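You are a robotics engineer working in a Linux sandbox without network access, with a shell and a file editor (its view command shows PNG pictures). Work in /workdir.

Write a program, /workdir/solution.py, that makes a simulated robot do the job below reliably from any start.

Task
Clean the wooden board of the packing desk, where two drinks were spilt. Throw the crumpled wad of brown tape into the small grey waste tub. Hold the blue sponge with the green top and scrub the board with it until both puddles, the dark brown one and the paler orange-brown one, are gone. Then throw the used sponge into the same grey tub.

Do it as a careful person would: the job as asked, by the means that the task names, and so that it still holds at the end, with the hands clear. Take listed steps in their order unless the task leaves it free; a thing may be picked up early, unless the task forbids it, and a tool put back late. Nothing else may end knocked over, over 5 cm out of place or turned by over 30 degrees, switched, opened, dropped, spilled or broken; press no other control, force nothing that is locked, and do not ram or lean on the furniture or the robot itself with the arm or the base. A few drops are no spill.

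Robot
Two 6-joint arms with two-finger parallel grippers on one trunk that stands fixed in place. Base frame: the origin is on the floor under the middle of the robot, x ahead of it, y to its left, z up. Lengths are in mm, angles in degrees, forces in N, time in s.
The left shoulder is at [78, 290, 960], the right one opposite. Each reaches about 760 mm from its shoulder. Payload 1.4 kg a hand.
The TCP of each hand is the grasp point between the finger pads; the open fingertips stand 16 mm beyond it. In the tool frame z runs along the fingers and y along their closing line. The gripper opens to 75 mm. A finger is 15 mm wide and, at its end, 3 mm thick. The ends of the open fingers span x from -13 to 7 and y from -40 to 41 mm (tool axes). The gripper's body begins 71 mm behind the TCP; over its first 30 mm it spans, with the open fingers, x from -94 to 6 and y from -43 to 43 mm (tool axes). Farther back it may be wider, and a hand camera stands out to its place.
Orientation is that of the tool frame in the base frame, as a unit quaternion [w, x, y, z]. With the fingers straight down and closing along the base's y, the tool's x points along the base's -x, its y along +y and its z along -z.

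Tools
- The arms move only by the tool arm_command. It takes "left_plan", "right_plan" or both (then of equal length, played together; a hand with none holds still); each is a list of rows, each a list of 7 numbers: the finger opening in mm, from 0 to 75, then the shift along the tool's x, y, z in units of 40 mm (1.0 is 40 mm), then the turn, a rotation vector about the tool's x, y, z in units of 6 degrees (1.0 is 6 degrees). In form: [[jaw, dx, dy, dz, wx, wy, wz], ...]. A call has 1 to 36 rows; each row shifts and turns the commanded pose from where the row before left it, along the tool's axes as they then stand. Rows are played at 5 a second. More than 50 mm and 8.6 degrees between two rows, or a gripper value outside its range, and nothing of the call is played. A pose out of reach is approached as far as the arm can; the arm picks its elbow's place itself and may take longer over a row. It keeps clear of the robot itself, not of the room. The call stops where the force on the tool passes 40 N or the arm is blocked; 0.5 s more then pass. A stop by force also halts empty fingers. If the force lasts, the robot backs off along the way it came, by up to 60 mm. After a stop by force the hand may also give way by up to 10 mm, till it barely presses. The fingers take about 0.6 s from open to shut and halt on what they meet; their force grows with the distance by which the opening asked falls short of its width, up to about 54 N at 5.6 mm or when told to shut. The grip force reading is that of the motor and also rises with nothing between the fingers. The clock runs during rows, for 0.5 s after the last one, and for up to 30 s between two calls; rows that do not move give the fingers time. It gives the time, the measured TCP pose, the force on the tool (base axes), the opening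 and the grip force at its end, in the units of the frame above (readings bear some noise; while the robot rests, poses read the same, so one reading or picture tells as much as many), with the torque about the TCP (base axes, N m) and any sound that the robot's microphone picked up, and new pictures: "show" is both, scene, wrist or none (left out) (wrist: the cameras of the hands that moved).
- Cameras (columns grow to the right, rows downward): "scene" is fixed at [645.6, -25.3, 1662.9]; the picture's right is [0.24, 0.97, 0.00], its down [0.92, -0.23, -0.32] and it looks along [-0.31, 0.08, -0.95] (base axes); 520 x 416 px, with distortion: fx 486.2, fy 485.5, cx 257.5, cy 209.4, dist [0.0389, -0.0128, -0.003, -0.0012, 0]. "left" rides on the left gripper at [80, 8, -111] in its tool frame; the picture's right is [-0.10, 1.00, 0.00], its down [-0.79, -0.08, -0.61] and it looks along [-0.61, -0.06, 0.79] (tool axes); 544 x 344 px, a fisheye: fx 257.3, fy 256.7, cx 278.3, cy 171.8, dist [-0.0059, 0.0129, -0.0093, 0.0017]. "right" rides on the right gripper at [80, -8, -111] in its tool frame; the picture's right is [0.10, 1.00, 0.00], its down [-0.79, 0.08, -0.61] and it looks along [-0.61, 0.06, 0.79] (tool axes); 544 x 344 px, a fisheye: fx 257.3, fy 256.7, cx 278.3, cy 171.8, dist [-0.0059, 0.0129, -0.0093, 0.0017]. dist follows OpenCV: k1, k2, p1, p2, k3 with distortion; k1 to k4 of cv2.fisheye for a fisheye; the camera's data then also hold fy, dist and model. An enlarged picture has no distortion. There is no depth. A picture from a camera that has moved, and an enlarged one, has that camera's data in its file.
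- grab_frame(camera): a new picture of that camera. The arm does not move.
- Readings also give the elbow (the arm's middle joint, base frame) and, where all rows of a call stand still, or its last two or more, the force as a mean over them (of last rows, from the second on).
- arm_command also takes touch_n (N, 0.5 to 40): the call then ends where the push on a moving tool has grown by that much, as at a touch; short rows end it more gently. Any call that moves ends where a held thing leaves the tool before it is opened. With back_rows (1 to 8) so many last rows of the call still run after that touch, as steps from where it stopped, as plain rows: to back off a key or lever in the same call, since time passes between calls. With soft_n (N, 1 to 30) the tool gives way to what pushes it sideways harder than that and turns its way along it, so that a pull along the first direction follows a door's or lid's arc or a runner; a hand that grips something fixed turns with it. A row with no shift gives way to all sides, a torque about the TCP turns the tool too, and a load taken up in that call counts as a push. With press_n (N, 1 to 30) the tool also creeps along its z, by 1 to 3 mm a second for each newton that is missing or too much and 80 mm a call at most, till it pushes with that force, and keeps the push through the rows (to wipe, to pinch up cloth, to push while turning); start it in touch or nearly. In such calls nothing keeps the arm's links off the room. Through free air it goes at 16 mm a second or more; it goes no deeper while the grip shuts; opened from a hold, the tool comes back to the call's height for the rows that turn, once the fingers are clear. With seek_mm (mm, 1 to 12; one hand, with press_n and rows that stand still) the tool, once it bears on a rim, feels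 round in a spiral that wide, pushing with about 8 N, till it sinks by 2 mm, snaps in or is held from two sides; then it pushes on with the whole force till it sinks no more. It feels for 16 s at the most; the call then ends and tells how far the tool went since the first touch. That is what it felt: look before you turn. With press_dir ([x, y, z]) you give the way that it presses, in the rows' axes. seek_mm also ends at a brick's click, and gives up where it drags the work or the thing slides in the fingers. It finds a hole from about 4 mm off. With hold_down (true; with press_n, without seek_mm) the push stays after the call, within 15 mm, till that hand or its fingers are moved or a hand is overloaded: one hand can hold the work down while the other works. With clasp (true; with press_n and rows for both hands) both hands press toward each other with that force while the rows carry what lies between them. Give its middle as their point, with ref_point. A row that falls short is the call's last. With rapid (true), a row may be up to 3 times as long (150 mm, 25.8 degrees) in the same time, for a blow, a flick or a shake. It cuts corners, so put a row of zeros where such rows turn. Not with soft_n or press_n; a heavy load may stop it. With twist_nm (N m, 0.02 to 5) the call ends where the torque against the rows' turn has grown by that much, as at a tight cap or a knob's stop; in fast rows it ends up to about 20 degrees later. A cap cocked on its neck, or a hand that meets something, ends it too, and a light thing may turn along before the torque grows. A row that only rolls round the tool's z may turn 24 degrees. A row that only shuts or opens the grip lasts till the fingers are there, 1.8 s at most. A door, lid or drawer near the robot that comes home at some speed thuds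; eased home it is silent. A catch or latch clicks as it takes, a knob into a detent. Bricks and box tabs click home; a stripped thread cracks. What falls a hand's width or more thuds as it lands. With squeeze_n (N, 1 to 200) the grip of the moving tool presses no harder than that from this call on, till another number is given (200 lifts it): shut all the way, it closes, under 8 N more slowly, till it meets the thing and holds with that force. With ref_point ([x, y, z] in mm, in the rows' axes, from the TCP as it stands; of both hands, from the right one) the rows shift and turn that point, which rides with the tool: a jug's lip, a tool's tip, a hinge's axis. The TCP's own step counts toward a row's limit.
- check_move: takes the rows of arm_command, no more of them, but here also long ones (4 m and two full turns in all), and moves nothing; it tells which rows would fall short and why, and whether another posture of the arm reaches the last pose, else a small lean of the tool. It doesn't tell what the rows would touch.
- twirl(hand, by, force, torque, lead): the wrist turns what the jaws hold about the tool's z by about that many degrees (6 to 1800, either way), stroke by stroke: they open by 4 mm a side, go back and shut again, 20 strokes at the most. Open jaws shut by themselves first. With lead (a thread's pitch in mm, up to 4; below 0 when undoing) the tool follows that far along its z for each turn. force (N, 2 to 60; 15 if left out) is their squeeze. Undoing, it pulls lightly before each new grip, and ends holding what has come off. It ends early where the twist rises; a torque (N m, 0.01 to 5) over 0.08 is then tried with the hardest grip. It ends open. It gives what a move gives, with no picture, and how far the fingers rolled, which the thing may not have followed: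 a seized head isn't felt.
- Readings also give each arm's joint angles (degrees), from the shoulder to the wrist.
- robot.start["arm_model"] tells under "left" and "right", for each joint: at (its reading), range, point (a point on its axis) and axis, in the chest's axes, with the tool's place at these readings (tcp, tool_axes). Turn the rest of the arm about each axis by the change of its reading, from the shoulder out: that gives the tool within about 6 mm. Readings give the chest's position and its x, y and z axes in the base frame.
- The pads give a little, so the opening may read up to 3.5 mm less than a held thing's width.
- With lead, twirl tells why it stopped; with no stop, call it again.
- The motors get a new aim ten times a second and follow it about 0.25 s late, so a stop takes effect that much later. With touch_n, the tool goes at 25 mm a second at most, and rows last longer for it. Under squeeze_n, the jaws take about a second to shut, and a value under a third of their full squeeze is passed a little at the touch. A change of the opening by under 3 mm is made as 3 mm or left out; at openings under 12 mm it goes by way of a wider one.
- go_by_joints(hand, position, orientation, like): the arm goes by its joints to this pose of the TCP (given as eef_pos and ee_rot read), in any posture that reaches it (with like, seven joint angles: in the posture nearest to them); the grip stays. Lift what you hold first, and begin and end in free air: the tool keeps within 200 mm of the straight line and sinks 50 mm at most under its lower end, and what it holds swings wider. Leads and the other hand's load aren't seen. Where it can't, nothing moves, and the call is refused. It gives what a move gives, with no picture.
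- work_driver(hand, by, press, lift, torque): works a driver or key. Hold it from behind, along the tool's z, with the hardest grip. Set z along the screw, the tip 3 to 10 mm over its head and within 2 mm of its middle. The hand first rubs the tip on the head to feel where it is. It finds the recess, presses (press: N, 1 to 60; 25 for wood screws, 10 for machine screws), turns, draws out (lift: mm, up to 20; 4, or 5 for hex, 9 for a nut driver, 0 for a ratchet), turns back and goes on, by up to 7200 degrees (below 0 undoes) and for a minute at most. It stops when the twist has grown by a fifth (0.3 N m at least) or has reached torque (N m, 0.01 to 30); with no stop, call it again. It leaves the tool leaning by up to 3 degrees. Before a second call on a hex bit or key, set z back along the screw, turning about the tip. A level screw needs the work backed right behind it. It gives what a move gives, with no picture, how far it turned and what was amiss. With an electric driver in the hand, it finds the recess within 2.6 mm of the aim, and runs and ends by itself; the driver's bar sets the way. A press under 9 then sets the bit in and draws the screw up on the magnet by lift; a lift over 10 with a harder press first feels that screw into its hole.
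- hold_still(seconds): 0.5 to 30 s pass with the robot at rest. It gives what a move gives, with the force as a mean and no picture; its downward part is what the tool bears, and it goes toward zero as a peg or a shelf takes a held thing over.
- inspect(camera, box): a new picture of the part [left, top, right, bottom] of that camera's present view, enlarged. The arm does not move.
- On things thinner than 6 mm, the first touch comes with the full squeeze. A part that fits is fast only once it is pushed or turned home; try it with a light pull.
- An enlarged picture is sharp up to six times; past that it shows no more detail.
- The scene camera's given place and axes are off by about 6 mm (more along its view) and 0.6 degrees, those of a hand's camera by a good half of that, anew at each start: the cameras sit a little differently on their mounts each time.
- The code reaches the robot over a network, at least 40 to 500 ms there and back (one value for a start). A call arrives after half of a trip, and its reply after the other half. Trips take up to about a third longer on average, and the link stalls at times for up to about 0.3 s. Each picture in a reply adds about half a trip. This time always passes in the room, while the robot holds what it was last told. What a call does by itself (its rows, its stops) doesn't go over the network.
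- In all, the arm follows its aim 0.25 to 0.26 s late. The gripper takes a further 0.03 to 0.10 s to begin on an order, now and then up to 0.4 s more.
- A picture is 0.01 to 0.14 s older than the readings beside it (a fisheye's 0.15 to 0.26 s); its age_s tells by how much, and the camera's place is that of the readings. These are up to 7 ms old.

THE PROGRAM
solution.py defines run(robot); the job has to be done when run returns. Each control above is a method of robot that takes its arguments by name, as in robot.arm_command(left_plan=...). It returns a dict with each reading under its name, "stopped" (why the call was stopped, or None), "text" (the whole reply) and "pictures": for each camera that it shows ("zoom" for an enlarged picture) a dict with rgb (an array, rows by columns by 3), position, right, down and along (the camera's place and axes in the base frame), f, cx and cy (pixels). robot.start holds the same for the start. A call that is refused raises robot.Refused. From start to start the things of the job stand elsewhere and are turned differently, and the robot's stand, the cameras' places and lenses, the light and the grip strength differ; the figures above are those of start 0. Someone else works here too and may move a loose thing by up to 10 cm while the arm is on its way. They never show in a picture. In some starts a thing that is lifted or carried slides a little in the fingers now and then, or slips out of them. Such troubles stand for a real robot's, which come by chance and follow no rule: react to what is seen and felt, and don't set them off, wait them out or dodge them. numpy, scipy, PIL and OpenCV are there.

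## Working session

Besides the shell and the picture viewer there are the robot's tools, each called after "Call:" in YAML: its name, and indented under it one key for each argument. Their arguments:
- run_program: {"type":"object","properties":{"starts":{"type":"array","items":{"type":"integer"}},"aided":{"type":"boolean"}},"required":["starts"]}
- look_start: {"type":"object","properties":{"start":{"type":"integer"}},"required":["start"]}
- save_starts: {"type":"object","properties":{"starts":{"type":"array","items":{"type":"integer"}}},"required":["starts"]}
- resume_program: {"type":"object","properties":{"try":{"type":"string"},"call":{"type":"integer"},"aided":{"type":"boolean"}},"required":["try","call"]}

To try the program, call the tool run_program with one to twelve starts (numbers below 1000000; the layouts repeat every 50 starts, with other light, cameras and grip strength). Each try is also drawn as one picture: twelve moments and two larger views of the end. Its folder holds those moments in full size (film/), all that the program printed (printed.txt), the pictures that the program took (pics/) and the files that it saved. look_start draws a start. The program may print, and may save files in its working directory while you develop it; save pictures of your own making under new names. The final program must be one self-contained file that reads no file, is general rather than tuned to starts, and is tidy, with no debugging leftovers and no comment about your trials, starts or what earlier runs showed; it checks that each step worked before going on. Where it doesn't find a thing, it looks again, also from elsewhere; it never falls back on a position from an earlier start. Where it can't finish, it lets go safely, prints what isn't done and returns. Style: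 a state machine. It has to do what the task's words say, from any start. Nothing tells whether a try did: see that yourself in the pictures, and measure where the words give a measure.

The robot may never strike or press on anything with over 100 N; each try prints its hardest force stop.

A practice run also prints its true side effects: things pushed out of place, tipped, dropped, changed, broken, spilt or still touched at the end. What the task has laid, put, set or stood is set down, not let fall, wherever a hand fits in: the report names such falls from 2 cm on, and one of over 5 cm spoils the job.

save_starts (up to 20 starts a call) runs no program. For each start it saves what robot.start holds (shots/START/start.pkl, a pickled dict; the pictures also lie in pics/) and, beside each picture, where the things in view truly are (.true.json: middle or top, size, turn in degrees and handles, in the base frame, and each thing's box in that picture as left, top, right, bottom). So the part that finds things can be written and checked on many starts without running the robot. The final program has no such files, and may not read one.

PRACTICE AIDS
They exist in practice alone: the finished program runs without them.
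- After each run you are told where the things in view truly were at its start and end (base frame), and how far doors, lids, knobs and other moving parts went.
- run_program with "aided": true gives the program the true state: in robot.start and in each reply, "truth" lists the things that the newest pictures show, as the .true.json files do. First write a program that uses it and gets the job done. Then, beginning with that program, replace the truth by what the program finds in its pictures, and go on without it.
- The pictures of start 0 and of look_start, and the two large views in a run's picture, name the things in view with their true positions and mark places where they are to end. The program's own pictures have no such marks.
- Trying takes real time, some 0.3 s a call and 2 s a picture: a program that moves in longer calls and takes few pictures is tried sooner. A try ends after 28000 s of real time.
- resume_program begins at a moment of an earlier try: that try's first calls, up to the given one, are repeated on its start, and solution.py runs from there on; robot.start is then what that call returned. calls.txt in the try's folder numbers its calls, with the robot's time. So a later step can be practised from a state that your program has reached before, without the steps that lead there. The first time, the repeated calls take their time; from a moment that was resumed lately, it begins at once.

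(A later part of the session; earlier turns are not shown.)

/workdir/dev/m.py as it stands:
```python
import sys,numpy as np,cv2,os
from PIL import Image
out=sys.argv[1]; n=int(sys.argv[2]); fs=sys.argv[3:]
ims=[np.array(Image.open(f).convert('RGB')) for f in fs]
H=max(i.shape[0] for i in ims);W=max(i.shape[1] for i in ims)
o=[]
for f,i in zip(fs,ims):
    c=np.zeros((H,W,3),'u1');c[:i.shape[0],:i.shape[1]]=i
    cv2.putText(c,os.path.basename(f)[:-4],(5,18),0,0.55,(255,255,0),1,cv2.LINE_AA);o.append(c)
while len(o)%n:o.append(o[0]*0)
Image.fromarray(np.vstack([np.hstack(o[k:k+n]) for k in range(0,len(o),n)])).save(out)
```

View /workdir/view/a.png

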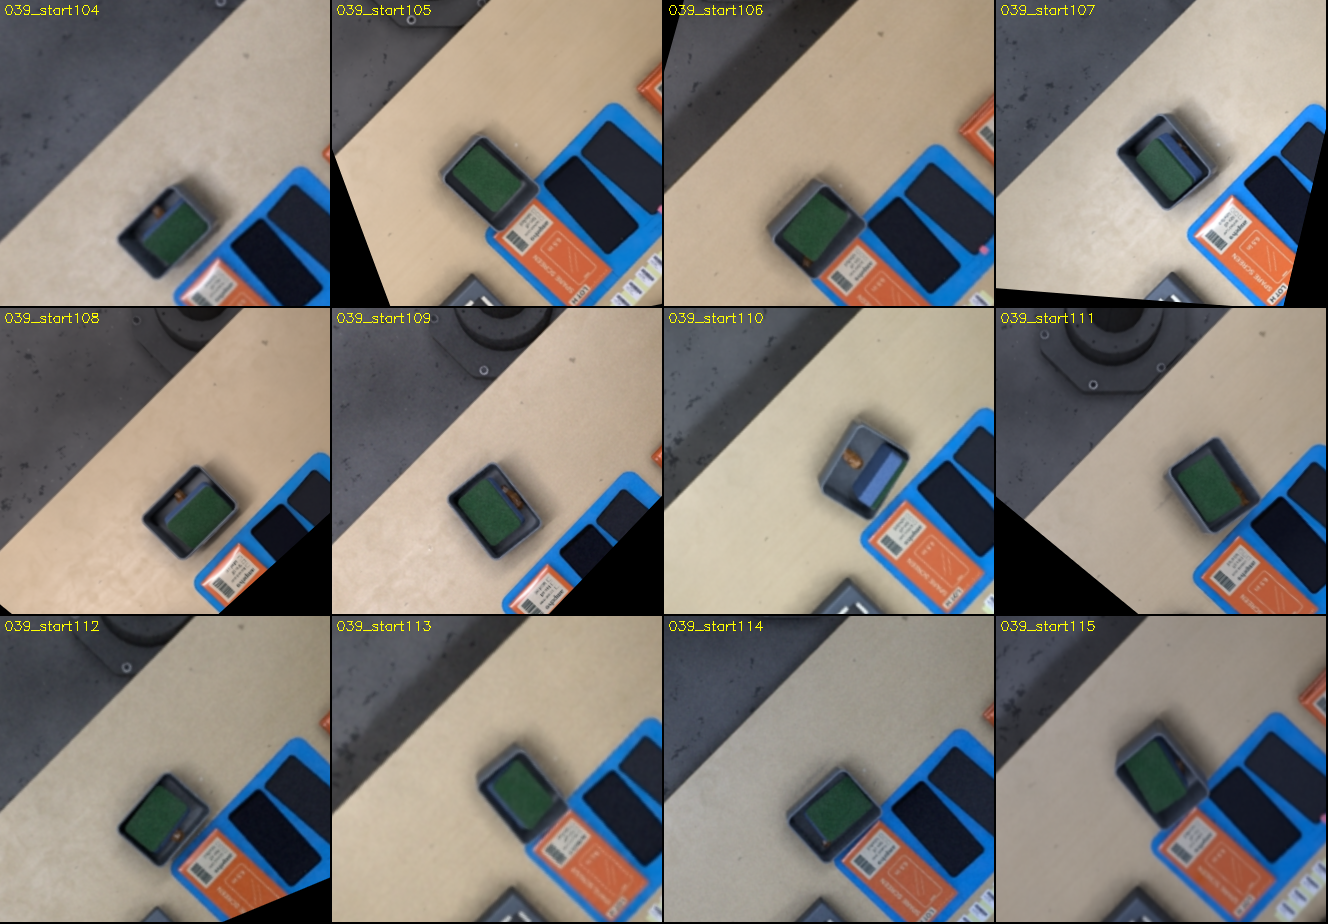

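```bash
cd /workdir; ls runs/039_start110/film runs/039_start110/pics | tr '\n' ' ' | sed 's/[0-9]*_[a-z]*.json//g'; grep -v -e ' td ' -e ' cd ' runs/039_start110/log.txt | grep -A22 'STATE scrub' | head -24 | cut -c1-220
```

```text
runs/039_start110/film: 00_0s.png 01_17s.png 02_35s.png 03_68s.png 04_83s.png 05_108s.png 06_122s.png 07_148s.png 08_188s.png 09_244s.png 10_278s.png 11_304s.png  runs/039_start110/pics:  000_left.png  000_right.png  000_scene.png  002_scene.png  005_scene.png  006_right.png  018_scene.png  019_right.png  021_scene.png  022_right.png  033_scene.png  039_scene.png  040_zoom.png  043_scene.png  044_left.png  046_scene.png  047_left.png  077_scene.png  078_zoom.png  079_zoom.png  080_zoom.png  083_scene.png  084_right.png  086_scene.png  087_right.png  101_scene.png  102_zoom.png  105_scene.png  106_zoom.png  129_scene.png  130_zoom.png  149_zoom.png  152_zoom.png  156_scene.png  158_scene.png  161_scene.png  164_scene.png  165_zoom.png  170_scene.png  171_zoom.png  172_zoom.png  173_zoom.png #81 t143 p22 STATE scrub 
#85 t148 p24 load located [-6.6  3.8] [-6.7  5.2 12.6] |r [342.8  83.1 816.7] [22.8 40.8 -0.7] w30.2 F[ 3.8  5.  -1.3] T:sponge[359.  75. 790.]
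#89 t150 p26 load located [-0.9 -0. ] [-13.3   9.   12.6] |r [337.1  85.6 820.6] [22.9 40.8 -0.7] w30.2 F[-2.2 -4.   1.2] T:sponge[353.  78. 795.]
#94 t158 p26 down [358.6  88.4] Pose([352.9  95.2 792.1] [22.5 46.2 -0.4]) 12 [40.3 84.4] |r [341.7  93.6 786.8] [22.5 42.6  0.4] w30.4 F[-1.8 -3.1  7.5] T:sponge[358.  84. 767.]
#96 t169 p26 rubbed 19.95 |r [354.3  90.4 789.6] [21.4 44.7 -0.2] w30.2 F[ 1.3 -2.5  4.6] T:sponge[374.  80. 768.]
#98 t180 p26 rubbed 19.35 |r [350.8 108.3 789. ] [22.5 45.9  2.5] w30.2 F[2.2 4.6 0.8] T:sponge[368. 103. 767.]
#100 t191 p26 rubbed 19.25 |r [354.   91.1 788.9] [21.4 44.6 -0.1] w30.2 F[-1.  -2.9  3.7] T:sponge[374.  81. 767.]
#102 t202 p26 rubbed 18.95 |r [351.6 108.5 788.6] [22.3 45.9  2.5] w30.2 F[2.2 6.6 0.5] T:sponge[369. 103. 767.]
#103 t204 p26 STATE scrub 
#108 t210 p28 load located [-2.8  1.9] [-14.3   9.   12.6] |r [552.7 -73.7 829.4] [-27.9  41.4   0.1] w30.1 F[-1.7 -0.6  1.7] T:sponge[564. -85. 808.]
#112 t217 p28 down [583.5 -93.9] Pose([567.1 -85.6 792.1] [-28.5  46.2  -0.4]) 12 [68.  66.6] |r [556.9 -72.9 783. ] [-28.2  42.4   0.8] w30.4 F[-3.  -0.8  6.4] T:sponge[567. -85. 767.]
#114 t227 p28 rubbed 22.68 |r [564.8 -83.1 783.4] [-29.4  43.8   0.9] w30.2 F[-4.5 -5.7  5. ] T:sponge[ 577. -100.  767.]
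#116 t236 p28 rubbed 22.98 |r [575.8 -64.  783.7] [-28.5  44.3   5.1] w30.2 F[8.9 6.5 2.2] T:sponge[590. -77. 767.]
#118 t246 p28 rubbed 22.28 |r [564.4 -83.  783. ] [-29.2  43.7   0.9] w30.2 F[-6.8 -5.8  6.1] T:sponge[ 577. -100.  767.]
#120 t255 p28 rubbed 22.88 |r [576.6 -63.9 783.6] [-28.6  44.2   5.2] w30.2 F[5.7 5.2 3. ] T:sponge[590. -76. 767.]
#121 t257 p28 STATE check_board 
#124 t261 p29 residue [358.6  88.4] 0  |r [581.  -94.2 869. ] [21.4 44.9  0.1] w30.1 F[ 0.5  1.1 -1.2] T:sponge[593. -93. 846.]
#127 t267 p30 residue [583.5 -93.9] 0  |r [421.3 186.1 881.1] [53.3 46.4  0.1] w28.6 F[-4.9 -7.5 -0.4] T:sponge[434. 188. 852.]
#127 t267 p30 STATE bin_sponge 
#127 t267 p30 drop Pose([518.3  66.1 874. ] [-36.6  46.2  24. ]) |r [421.3 186.1 881.1] [53.3 46.4  0.1] w28.6 F[-4.9 -7.5 -0.4] T:sponge[434. 188. 852.]
#130 t273 p31 TUB MOVED |r [519.3  67.8 879.7] [-36.2  46.   24.6] w28.8 F[-1.   0.   0.9] T:wad[529.  53. 764.] T:sponge[535.  58. 856.] T:tub[545.  67. 780.]
#135 t281 p33 STATE bin_sponge 
#135 t281 p33 drop Pose([517.3  76.1 874. ] [-30.7  46.2  24. ]) |r [420.5 185.5 881.2] [53.4 46.5 -0.1] w28.6 F[-5.5 -8.4 -0.6] T:sponge[434. 187. 852.]
#139 t288 p35 load located [-0.   0.9] [-17.1  10.8  12.6] |r [518.   77.8 879.2] [-30.2  46.2  24.6] w28.6 F[-0.6  1.1  1.4] T:wad[525.  51. 764.] T:sponge[535.  69. 855.] T:tub[540.  66. 780.]
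```

```bash
cd /workdir/dev; python3 m.py ../view/a.png 3 ../runs/039_start110/pics/{080_zoom,152_zoom,165_zoom}.png ../runs/039_start110/film/{09_244s,10_278s,11_304s}.png; python3 -c "
from PIL import Image; print(Image.open('/workdir/view/a.png').size)"
```

```text
(1920, 834)
```

View /workdir/view/a.png

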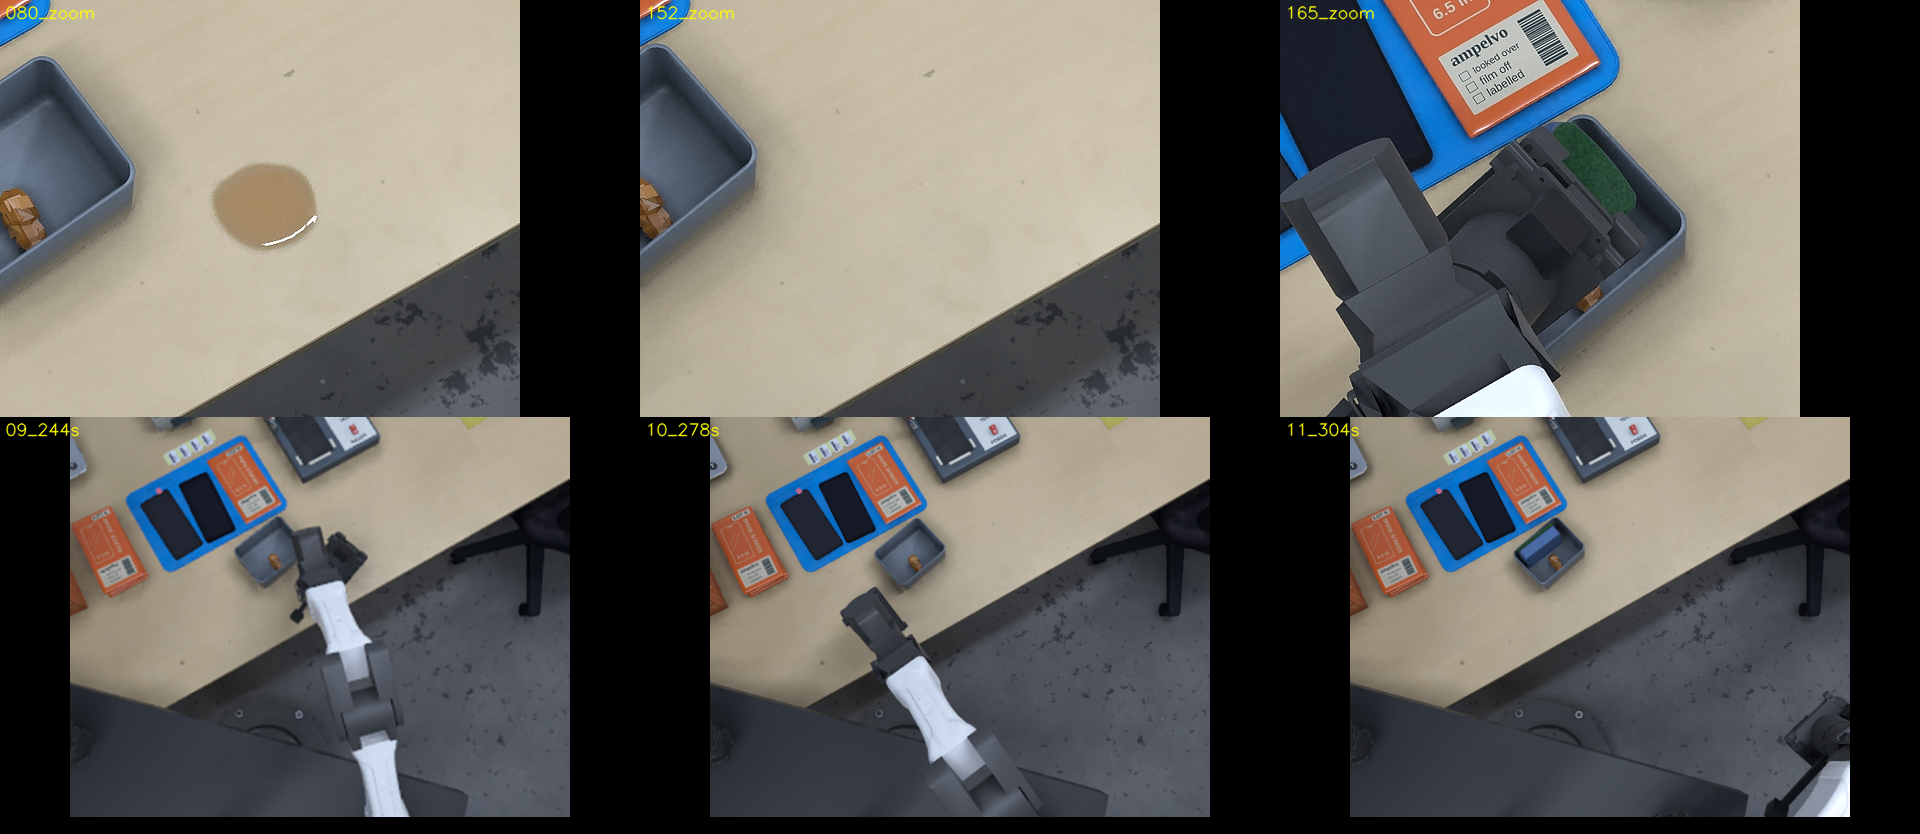

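```bash
cd /workdir; cat > solution.py <<'E'
def run(robot):
    for c in ('right','left','scene'):
        r=robot.grab_frame(camera=c)
        for t in r.get('truth') or []:
            if t['name'] in ('sponge','desk waste tub'): print(c,t)
    print(r['text'][:300])
E
sed -n 118,130p runs/039_start110/calls.txt
```

```text
118 245.8 s arm_command
119 253.7 s arm_command
120 255.1 s arm_command
121 256.7 s arm_command
122 258.4 s arm_command
123 261.1 s arm_command
124 261.3 s inspect
125 262.5 s arm_command
126 266.6 s arm_command
127 266.8 s inspect
128 272.1 s arm_command
129 273.0 s arm_command
130 273.2 s grab_frame
```

Call:
resume_program:
  try: "039_start110"
  call: 124
  aided: true

```text
start 110: the program ran to its end; ended at 262 s after 3 calls; force stops 0; side effects: sponge is still touched; picture: runs/040_start110/film.png
truly, at the start (base frame, mm): tape wad middle [471.0, -29.0, 760.0], turned -146.0 degrees; desk waste tub middle [542.0, 55.0, 780.0], turned 51.0 degrees; sponge middle [462.0, 187.0, 766.0]; near dust flap of the y-series carton middle [277.0, 454.0, 867.0], turned to 142.0 degrees (shut 0.0, open 150.0); y-series carton tuck flap middle [400.0, 488.0, 957.0], turned to 18.0 degrees (shut 4.0, open 90.0); y-series carton lid middle [402.0, 486.0, 904.0], turned to 100.0 degrees (shut 0.0, open 175.0); lot k pouch middle [457.0, 420.0, 772.0]; lot k pouch middle [456.0, 420.0, 763.0]; lot k pouch middle [455.0, 418.0, 754.0]; protective film middle [561.0, 314.0, 756.0], its own corners [[481.0, 275.0, 756.0], [533.0, 229.0, 756.0], [636.0, 348.0, 756.0], [584.0, 394.0, 756.0]], 100% lying open; filmed phone screen middle [558.0, 311.0, 754.0], turned -41.0 degrees; tuck-top y-series carton middle [360.0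, 530.0, 801.0], turned -47.0 degrees; bare phone screen middle [620.0, 246.0, 754.0], turned -48.0 degrees; silicone work mat middle [633.0, 251.0, 751.0], turned -44.0 degrees; far dust flap of the y-series carton middle [442.0, 608.0, 867.0], turned to 142.0 degrees (shut 0.0, open 150.0); lot h pouch middle [699.0, 179.0, 756.0]
truly, at the end (base frame, mm): tape wad middle [529.0, 53.0, 764.0], turned -134.0 degrees; desk waste tub middle [545.0, 67.0, 780.0], turned 55.0 degrees; sponge middle [593.0, -93.0, 846.0]; y-series carton tuck flap middle [400.0, 488.0, 957.0], turned to 18.0 degrees (shut 4.0, open 90.0); near dust flap of the y-series carton middle [277.0, 454.0, 867.0], turned to 142.0 degrees (shut 0.0, open 150.0); y-series carton lid middle [402.0, 486.0, 904.0], turned to 100.0 degrees (shut 0.0, open 175.0); tuck-top y-series carton middle [360.0, 530.0, 801.0], turned -47.0 degrees; lot k pouch middle [457.0, 420.0, 772.0]; far dust flap of the y-series carton middle [442.0, 608.0, 867.0], turned to 142.0 degrees (shut 0.0, open 150.0); tester switch middle [877.0, -37.0, 789.0], turned to -12.0 degrees (shut -12.0, open 12.0); lot k pouch middle [456.0, 420.0, 763.0]; lot k pouch middle [455.0, 418.0, 754.0]; lot h pouch middle [699.0, 179.0, 756.0]; screen tester middle [884.0, 50.0, 774.0], turned -45.0 degrees; contact bar middle [820.0, 158.0, 852.0], turned to 110.0 degrees (shut 0.0, open 110.0); ink pad middle [212.0, 594.0, 756.0], turned -45.0 degrees
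truly, parts that move: near dust flap of the y-series carton turns from 0 (shut) to 150 (open) degrees: 142 at the start, 142 to 142 on the way, 142 at the end; y-series carton tuck flap turns from 4 (shut) to 90 (open) degrees: 18 at the start, 18 to 18 on the way, 18 at the end; y-series carton lid turns from 0 (shut) to 175 (open) degrees: 100 at the start, 100 to 100 on the way, 100 at the end; far dust flap of the y-series carton turns from 0 (shut) to 150 (open) degrees: 142 at the start, 142 to 142 on the way, 142 at the end; contact bar turns from 0 (shut) to 110 (open) degrees: 110 at the start, 110 to 110 on the way, 110 at the end; tester switch turns from -12 (shut) to 12 (open) degrees: -12 at the start, -12 to -12 on the way, -12 at the end
right {'name': 'desk waste tub', 'centre': [545.0, 67.0, 780.0], 'size': [100.0, 130.0, 60.0], 'yaw': 55.0, 'tilt': 0, 'foot_top_z': [750.0, 810.0]}
right {'name': 'sponge', 'centre': [593.0, -93.0, 846.0], 'corners': [[620.0, -47.0, 835.0], [543.0, -78.0, 836.0], [569.0, -138.0, 836.0], [644.0, -107.0, 834.0]], 'top_z': 867.0}
left {'name': 'desk waste tub', 'centre': [545.0, 67.0, 780.0], 'size': [100.0, 130.0, 60.0], 'yaw': 55.0, 'tilt': 0, 'foot_top_z': [750.0, 810.0]}
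left {'name': 'sponge', 'centre': [593.0, -93.0, 846.0], 'corners': [[620.0, -47.0, 835.0], [543.0, -78.0, 836.0], [569.0, -138.0, 836.0], [644.0, -107.0, 834.0]], 'top_z': 867.0}
scene {'name': 'desk waste tub', 'centre': [545.0, 67.0, 780.0], 'size': [100.0, 130.0, 60.0], 'yaw': 55.0, 'tilt': 0, 'foot_top_z': [750.0, 810.0]}
scene {'name': 'sponge', 'centre': [593.0, -93.0, 846.0], 'corners': [[620.0, -47.0, 835.0], [543.0, -78.0, 836.0], [569.0, -138.0, 836.0], [644.0, -107.0, 834.0]], 'top_z': 867.0}
taken
```

```bash
cd /workdir; cat dev/build.sh; sh dev/build.sh final; wc -l solution.py; ls runs | tail -5
```

```text
cd /workdir/src
if [ "$1" = final ]; then
  cat 1_head.py 2_vision.py 3_arm.py 4_plan.py 5_job.py | grep -v -e '# dbg$' -e '^ *self\.note(' > ../solution.py
else
  cat 1_head.py 2_vision.py 3_arm.py 4_plan.py 5_job.py 9_debug.py > ../solution.py
fi
python3 -m py_compile ../solution.py
1631 solution.py
039_start112
039_start113
039_start114
039_start115
040_start110
```

```bash
cd /workdir; sed -n 1,420p solution.py
```

```text
"""Clean the packing desk: bin the tape wad, scrub both puddles away, bin the sponge.

A state machine (see Job.run).  The scene camera finds the things and checks the
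result of each step; the hand cameras guide the last centimetres.  Lengths are in
mm and angles in degrees, in the robot's base frame, unless a name says otherwise.
"""
from dataclasses import dataclass, replace
from itertools import product

import cv2
import numpy as np
from scipy.optimize import least_squares
from scipy.spatial.transform import Rotation

BOARD_Z = 750.0
WORK_AREA = (200.0, 860.0, -380.0, 440.0)    # x and y limits of what the arms can reach
UP = np.array([0.0, 0.0, 1.0])


# --------------------------------------------------------------------------- geometry

def unit(angle):
    return np.array([np.cos(np.radians(angle)), np.sin(np.radians(angle))])


def bearing(vector):
    return float(np.degrees(np.arctan2(vector[1], vector[0])))


def wrap(angle, period=360.0):
    return (angle + period / 2) % period - period / 2


def at(xy, z):
    return np.array([xy[0], xy[1], z], float)


FINGERS_DOWN = np.diag([-1.0, 1.0, -1.0])


@dataclass
class Pose:
    """Fingers down, leaning forward by tilt, rolled about the forward line, facing heading."""
    position: np.ndarray
    heading: float
    tilt: float
    roll: float = 0.0

    @classmethod
    def of(cls, position, axes):
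        pitch, roll, heading = Rotation.from_matrix(axes @ FINGERS_DOWN).as_euler("yxz", degrees=True)
        return cls(np.array(position, float), heading, -pitch, roll)

    @property
    def angles(self):
        return np.array([self.heading, self.tilt, self.roll], float)

    @property
    def axes(self):
        lean = Rotation.from_euler("yxz", [-self.tilt, self.roll, self.heading], degrees=True)
        return lean.as_matrix() @ FINGERS_DOWN

    @property
    def xy(self):
        return self.position[:2]

    @property
    def z(self):
        return self.position[2]

    def at_height(self, z):
        return replace(self, position=at(self.xy, z))

    def over(self, xy):
        return replace(self, position=at(xy, self.z))

    def shifted(self, offset):
        return replace(self, position=self.position + offset)

    def toward(self, other, share):
        return Pose(self.position + share * (other.position - self.position),
                    *(self.angles + share * (other.angles - self.angles)))

    def carry(self, tool_points):
        """Points of the tool frame in the base frame."""
        return self.position + tool_points @ self.axes.T

    def in_tool(self, points):
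        return (points - self.position) @ self.axes


@dataclass
class Box:
    """A thing that stands on the board, as an upright box with rounded corners."""
    xy: np.ndarray
    yaw: float              # of the long side
    length: float
    width: float
    height: float
    corner: float
    profile: tuple = ((0, 0), (1, 0))     # (share of the height, inset of the outline there)
    foot: float = BOARD_Z

    @property
    def middle(self):
        return at(self.xy, self.foot + self.height / 2)

    @property
    def top(self):
        return self.foot + self.height

    @property
    def axes(self):
        return np.array([unit(self.yaw), unit(self.yaw + 90)])

    def shifted(self, offset):
        return replace(self, xy=self.xy + offset[:2], foot=self.foot + offset[2])

    def surface(self):
        """Points whose hull is the thing."""
        angles = np.radians([quarter + a for quarter in (0, 90, 180, 270) for a in (1, 30, 60, 89)])
        outward = np.column_stack([np.cos(angles), np.sin(angles)])
        inner = np.sign(outward) * (np.array([self.length, self.width]) / 2 - self.corner)
        return np.vstack([
            np.column_stack([self.xy + (inner + (self.corner - inset) * outward) @ self.axes,
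                             np.full(len(angles), self.foot + share * self.height)])
            for share, inset in self.profile])

    def outline_distance(self, points):
        """Signed distance to the outline as seen from above; negative inside."""
        local = np.abs((np.asarray(points)[..., :2] - self.xy) @ self.axes.T)
        beyond = local - (np.array([self.length, self.width]) / 2 - self.corner)
        return (np.linalg.norm(np.maximum(beyond, 0), axis=-1)
                + np.minimum(beyond.max(axis=-1), 0) - self.corner)

    def distance(self, points):
        side = self.outline_distance(points)
        above = np.asarray(points)[..., 2] - self.top
        return (np.hypot(np.maximum(side, 0), np.maximum(above, 0))
                + np.minimum(np.maximum(side, above), 0))


TUB = Box(np.zeros(2), 0.0, 130.0, 100.0, 60.0, 14.0, ((0, 5), (1, 0)))
SPONGE = Box(np.zeros(2), 0.0, 90.0, 60.0, 32.0, 8.0)
GREEN_LAYER = replace(SPONGE, height=8.0, foot=SPONGE.top - 8.0)
TIPPED_SPONGE = replace(SPONGE, width=SPONGE.height, height=SPONGE.width, corner=3.0)
WAD = Box(np.zeros(2), 0.0, 50.0, 26.0, 20.0, 12.0, ((0, 10), (0.5, 0), (1, 10)))


# ----------------------------------------------------------------------------- vision

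PALE_WOOD = np.array([0.07, 0.11, 5.1])     # logarithms of red/green, green/blue and green


def fisheye_radius(picture, angle):
    return angle * np.polyval([*picture["dist"][3::-1], 1.0], angle ** 2)


def project(picture, points):
    """Columns and rows at which a picture shows these points."""
    offset = np.asarray(points, float) - picture["position"]
    x, y, z = (offset @ np.asarray(picture[axis]) for axis in ("right", "down", "along"))
    if picture.get("model") == "fisheye":
        radius = np.hypot(x, y) + 1e-9
        scale = fisheye_radius(picture, np.minimum(np.arctan2(radius, z), 1.5)) / radius
        u, v = x * scale, y * scale
    else:
        u, v = x / np.maximum(z, 1e-3), y / np.maximum(z, 1e-3)
        if picture.get("dist") is not None:
            k1, k2, p1, p2, k3 = picture["dist"]
            r2 = np.minimum(u * u + v * v, 1.5)
            scale = np.polyval([k3, k2, k1, 1.0], r2)
            u, v = (u * scale + 2 * p1 * u * v + p2 * (r2 + 2 * u * u),
                    v * scale + 2 * p2 * u * v + p1 * (r2 + 2 * v * v))
    return picture["cx"] + picture["f"] * u, picture["cy"] + picture.get("fy", picture["f"]) * v


def around(xy, reach):
    return xy[0] - reach, xy[0] + reach, xy[1] - reach, xy[1] + reach


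def hull_distance(corners, points):
    """Signed distance of points in a plane to the hull of the corners; negative inside."""
    hull = corners[cv2.convexHull(corners.astype("f4"), returnPoints=False).ravel()]
    normals = (np.roll(hull, -1, axis=0) - hull)[:, ::-1] * [1, -1]
    normals /= np.linalg.norm(normals, axis=1, keepdims=True) + 1e-9
    return (points @ normals.T - (hull * normals).sum(axis=1)).max(axis=1)


@dataclass
class Fit:
    box: Box
    misfit: float       # mean distance between the outline that was seen and the box's
    upright: np.ndarray     # the direction in which the box is seen to stand

    @property
    def lean(self):
        return float(np.degrees(np.arccos(min(1.0, self.upright[2]))))


class View:
    """A grid of sight lines from one camera, with colours told relative to the wood's."""
    HEIGHT_PLAY = 0.0       # how far the board's height and slope, as seen, may be off
    LEAN_PLAY = 0.0

    def __init__(self, picture, rays, rgb, seen, cell):
        self.camera = np.asarray(picture["position"], float)
        self.rays, self.rgb, self.seen, self.cell = rays, rgb, seen, cell
        log = np.log(rgb + 4)
        colour = np.dstack([log[..., 0] - log[..., 1], log[..., 1] - log[..., 2], log[..., 1]])
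        self.wood_colour = self._wood_colour(colour, picture.get("wood_colour"))
        self.red, self.yellow, self.light = np.moveaxis(colour - self.wood_colour, 2, 0)
        self.glare = rgb[..., 0] > 250
        warmth = self.red + self.yellow
        self.brown = np.where(seen, warmth + 0.3 * np.minimum(self.light, 0), 0)
        self.wood = seen & (self.light > -0.9) & (np.abs(self.red) < 0.13) & (
            (np.abs(warmth) < 0.2) | self.glare & (warmth < 0))
        self.green = (seen & (self.yellow - self.red > 0.1) & (self.red < -0.2) & (self.yellow > -0.22)
                      & (self.light < -0.1))
        self.tape = seen & (self.red > 0.12)
        self.blue = seen & (self.red < -0.25) & (self.yellow < -0.35)
        self.grey = (seen & (warmth + 0.15 * self.light < -0.22) & ~self.glare
                     & (self.red > -0.45) & (self.yellow > -0.55))

    def _wood_colour(self, colour, known):
        """The commonest light colour below the camera, near the one that this camera showed before."""
        wood, play = (PALE_WOOD, 0.3) if known is None else (known, 0.09)
        samples = colour[self.seen & (self.rays[..., 2] < -0.1) & (self.rgb[..., 0] < 250) & (colour[..., 2] > 4.1)]
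        for radius in (play, 0.07, 0.05):
            near = samples[np.linalg.norm(samples[:, :2] - wood[:2], axis=1) < radius]
            if len(near) > 50:
                wood = np.median(near[near[:, 2] > np.percentile(near[:, 2], 80) - 0.35], axis=0)
        return wood

    def _morph(self, mask, operation, size):
        n = 2 * max(1, round(size / self.cell / 2)) + 1
        disc = cv2.getStructuringElement(cv2.MORPH_ELLIPSE, (n, n))
        return cv2.morphologyEx(mask.astype("u1"), operation, disc) > 0

    def opened(self, mask, size):
        return self._morph(mask, cv2.MORPH_OPEN, size)

    def closed(self, mask, size):
        return self._morph(mask, cv2.MORPH_CLOSE, size)

    def grown(self, mask, margin):
        return self._morph(mask, cv2.MORPH_DILATE, 2 * margin)

    @staticmethod
    def filled(mask):
        outlines = cv2.findContours(mask.astype("u1"), cv2.RETR_EXTERNAL, cv2.CHAIN_APPROX_NONE)[0]
        return cv2.drawContours(np.zeros(mask.shape, "u1"), outlines, -1, 1, cv2.FILLED) > 0

    def _polygon(self, cells):
        corners = cv2.convexHull(np.round(cells[:, ::-1]).astype("i4"))
        return cv2.fillConvexPoly(np.zeros(self.seen.shape, "u1"), corners, 1) > 0

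    def hull(self, mask):
        return self._polygon(np.argwhere(mask))

    def silhouette(self, points):
        return self._polygon(self.cells_of(points))

    def patches(self, mask, least_area):
        """The mask's connected patches, largest first."""
        _, labels, stats, _ = cv2.connectedComponentsWithStats(mask.astype("u1"))
        areas = stats[1:, cv2.CC_STAT_AREA] * self.cell ** 2
        return [labels == k + 1 for k in np.argsort(-areas) if areas[k] >= least_area]

    def meets(self, rays, z):
        """Where these sight lines pass the height z."""
        falls = np.minimum(rays[..., 2:], -0.02)
        return self.camera[:2] + rays[..., :2] * (z - self.camera[2]) / falls

    def outline(self, patch, hidden):
        """The sight lines along a patch's edge, but for where something may hide more of it."""
        known = cv2.erode((self.seen & ~hidden).astype("u1"), np.ones((7, 7), "u1"), borderValue=0)
        patch = self.filled(patch)
        inner = cv2.erode(patch.astype("u1"), cv2.getStructuringElement(cv2.MORPH_CROSS, (3, 3)))
        return self.rays[patch & (inner == 0) & (known > 0)]

    def fit(self, rays, guesses):
        """Move a box, from the best of these guesses, until the sight lines graze it."""
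        if len(rays) < 20:
            return None
        rays = rays[::max(1, len(rays) // 150)]
        sight = rays.mean(axis=0) / np.linalg.norm(rays.mean(axis=0))
        plane = np.linalg.svd(sight[None])[2][1:].T
        distance = np.linalg.norm(guesses[0].middle - self.camera)

        def flat(directions):
            return distance * (directions @ plane) / np.maximum(directions @ sight, 0.05)[:, None]

        def turn(p):
            return Rotation.from_euler("zxy", [p[2], *(self.LEAN_PLAY * p[4:])], degrees=True)

        def misses(p, guess, surface):
            middle = guess.middle + [p[0], p[1], self.HEIGHT_PLAY * p[3]]
            return hull_distance(flat(turn(p).apply(surface) + middle - self.camera), targets) + self.cell / 2

        def errors(p, guess, surface):
            """Edges well outside the box hardly count: they may be those of other things."""
            miss = misses(p, guess, surface) / 1.5
            miss = np.where(miss > 0, miss / np.hypot(1, miss / 2), np.arcsinh(miss))
            return np.append(6 * miss / np.sqrt(len(rays)), p / [25, 25, 12, 1, 1, 1])

        targets = flat(rays)
        shapes = [(guess, guess.surface() - guess.middle) for guess in guesses]
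        results = [least_squares(errors, np.zeros(6), args=shape, max_nfev=40, x_scale=[5, 5, 5, 1, 1, 1])
                   for shape in shapes]
        best = int(np.argmin([result.cost for result in results]))
        p, guess = results[best].x, guesses[best]
        box = replace(guess, xy=guess.xy + p[:2], yaw=guess.yaw + p[2], foot=guess.foot + self.HEIGHT_PLAY * p[3])
        return Fit(box, float(np.minimum(np.abs(misses(p, *shapes[best])), 10).mean()), turn(p).apply(UP))

    def fit_patch(self, patch, shape, hidden, turns=(0, 45, 90, 135)):
        """The shape fitted to a patch; None if too little of the patch's edge is in sight."""
        rays = self.outline(patch, hidden)
        if len(rays) * self.cell < 0.8 * (shape.length + shape.width):
            return None
        xy = self.meets(self.rays[patch].mean(axis=0), shape.middle[2])
        return self.fit(rays, [replace(shape, xy=xy, yaw=shape.yaw + turn) for turn in turns])


def best_fit(fits, tolerance):
    return min((fit for fit in fits if fit and fit.misfit < tolerance), key=lambda fit: fit.misfit, default=None)


def green_layer_of(sponge):
    return replace(GREEN_LAYER, xy=sponge.xy, yaw=sponge.yaw, foot=sponge.top - GREEN_LAYER.height)


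def sponge_under(layer):
    return replace(SPONGE, xy=layer.xy, yaw=layer.yaw, foot=layer.top - SPONGE.height)


@dataclass
class Patch:
    """A brown patch on the board."""
    points: np.ndarray
    area: float
    strength: float

    @property
    def xy(self):
        return self.points.mean(axis=0)

    @property
    def axes(self):
        """Its narrow and its long direction, as columns."""
        return np.linalg.eigh(np.cov(self.points.T))[1]

    @property
    def width(self):
        return np.ptp(self.points @ self.axes[:, 0])


class Map(View):
    """A picture from well above, laid flat on the board."""

    def __init__(self, picture, area=WORK_AREA, cell=1.5):
        self.area, self.origin = area, np.array([area[0], area[2]], float)
        x, y = np.meshgrid(np.arange(area[0], area[1], cell), np.arange(area[2], area[3], cell),
                           indexing="ij")
        self.xy = np.dstack([x, y])
        places = np.dstack([x, y, np.full_like(x, BOARD_Z)])
        u, v = project(picture, places)
        rows, columns = picture["rgb"].shape[:2]
        seen = (u > 1) & (u < columns - 2) & (v > 1) & (v < rows - 2)
        self.rough = picture.get("model") == "fisheye"      # a hand camera's place is less sure
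        if self.rough:
            seen &= np.hypot(u - picture["cx"], v - picture["cy"]) < picture["f"]
        rgb = cv2.remap(cv2.GaussianBlur(picture["rgb"].astype("f4"), (0, 0), 0.6),
                        u.astype("f4"), v.astype("f4"), cv2.INTER_LINEAR)
        rays = places - picture["position"]
        super().__init__(picture, rays / np.linalg.norm(rays, axis=2, keepdims=True), rgb, seen, cell)
        self.board = self._board()

    def _board(self):
        """The convex outline of the wood, and so of the board with all that stands on it."""
        patches = self.patches(self.opened(self.wood, 14), 1500)
        if not patches:
            return np.zeros_like(self.seen)
        return self.hull(np.any([p for p in patches if p.sum() > 0.2 * patches[0].sum()], axis=0))

    def cells_of(self, points):
        return (self.meets(points - self.camera, BOARD_Z) - self.origin) / self.cell

    def sample(self, layer, places):
        cells = np.round((np.asarray(places)[..., :2] - self.origin) / self.cell).astype(int)
        cells = np.clip(cells, 0, np.array(layer.shape[:2]) - 1)
        return layer[cells[..., 0], cells[..., 1]]

    def depth_in(self, mask):
        """For each cell, how far inside the mask it lies."""
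        padded = np.pad(mask.astype("u1"), 1)
        return cv2.distanceTransform(padded, cv2.DIST_L2, 5)[1:-1, 1:-1] * self.cell

    def room(self, ignored=None):
        """For each cell, how far the bare wood reaches around it."""
        free = self.wood & (self.brown < 0.1)
        if ignored:
            free |= self.grown(self.silhouette(ignored.surface()), 12)
        return self.depth_in(self.closed(free, 4))

    def shows_all_of(self, box):
        depths = self.depth_in(self.seen)[self.silhouette(box.surface())]
        return len(depths) > 0 and depths.min() > 3

    def find_tub(self):
        grey = self.board & self.grey
        lit = self.opened(grey & (self.light > -0.9), 20)
        grey &= (self.light > -1.5) | self.grown(lit, 25)
        wad_in_it = self.grown(self.tape, 3) & self.closed(grey, 36) & ~self.grown(self.packaging(), 8)
        patches = [patch for patch in self.patches(self.opened(self.closed(grey | wad_in_it, 4), 20), 10000)
                   if lit[patch].mean() > 0.1]
        fits = [self.fit_patch(patch, TUB, ~self.board) for patch in patches[:4]]
        fit = best_fit([fit for fit in fits if fit and self.shows_all_of(fit.box)], 3.8)
        return fit and fit.box
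```

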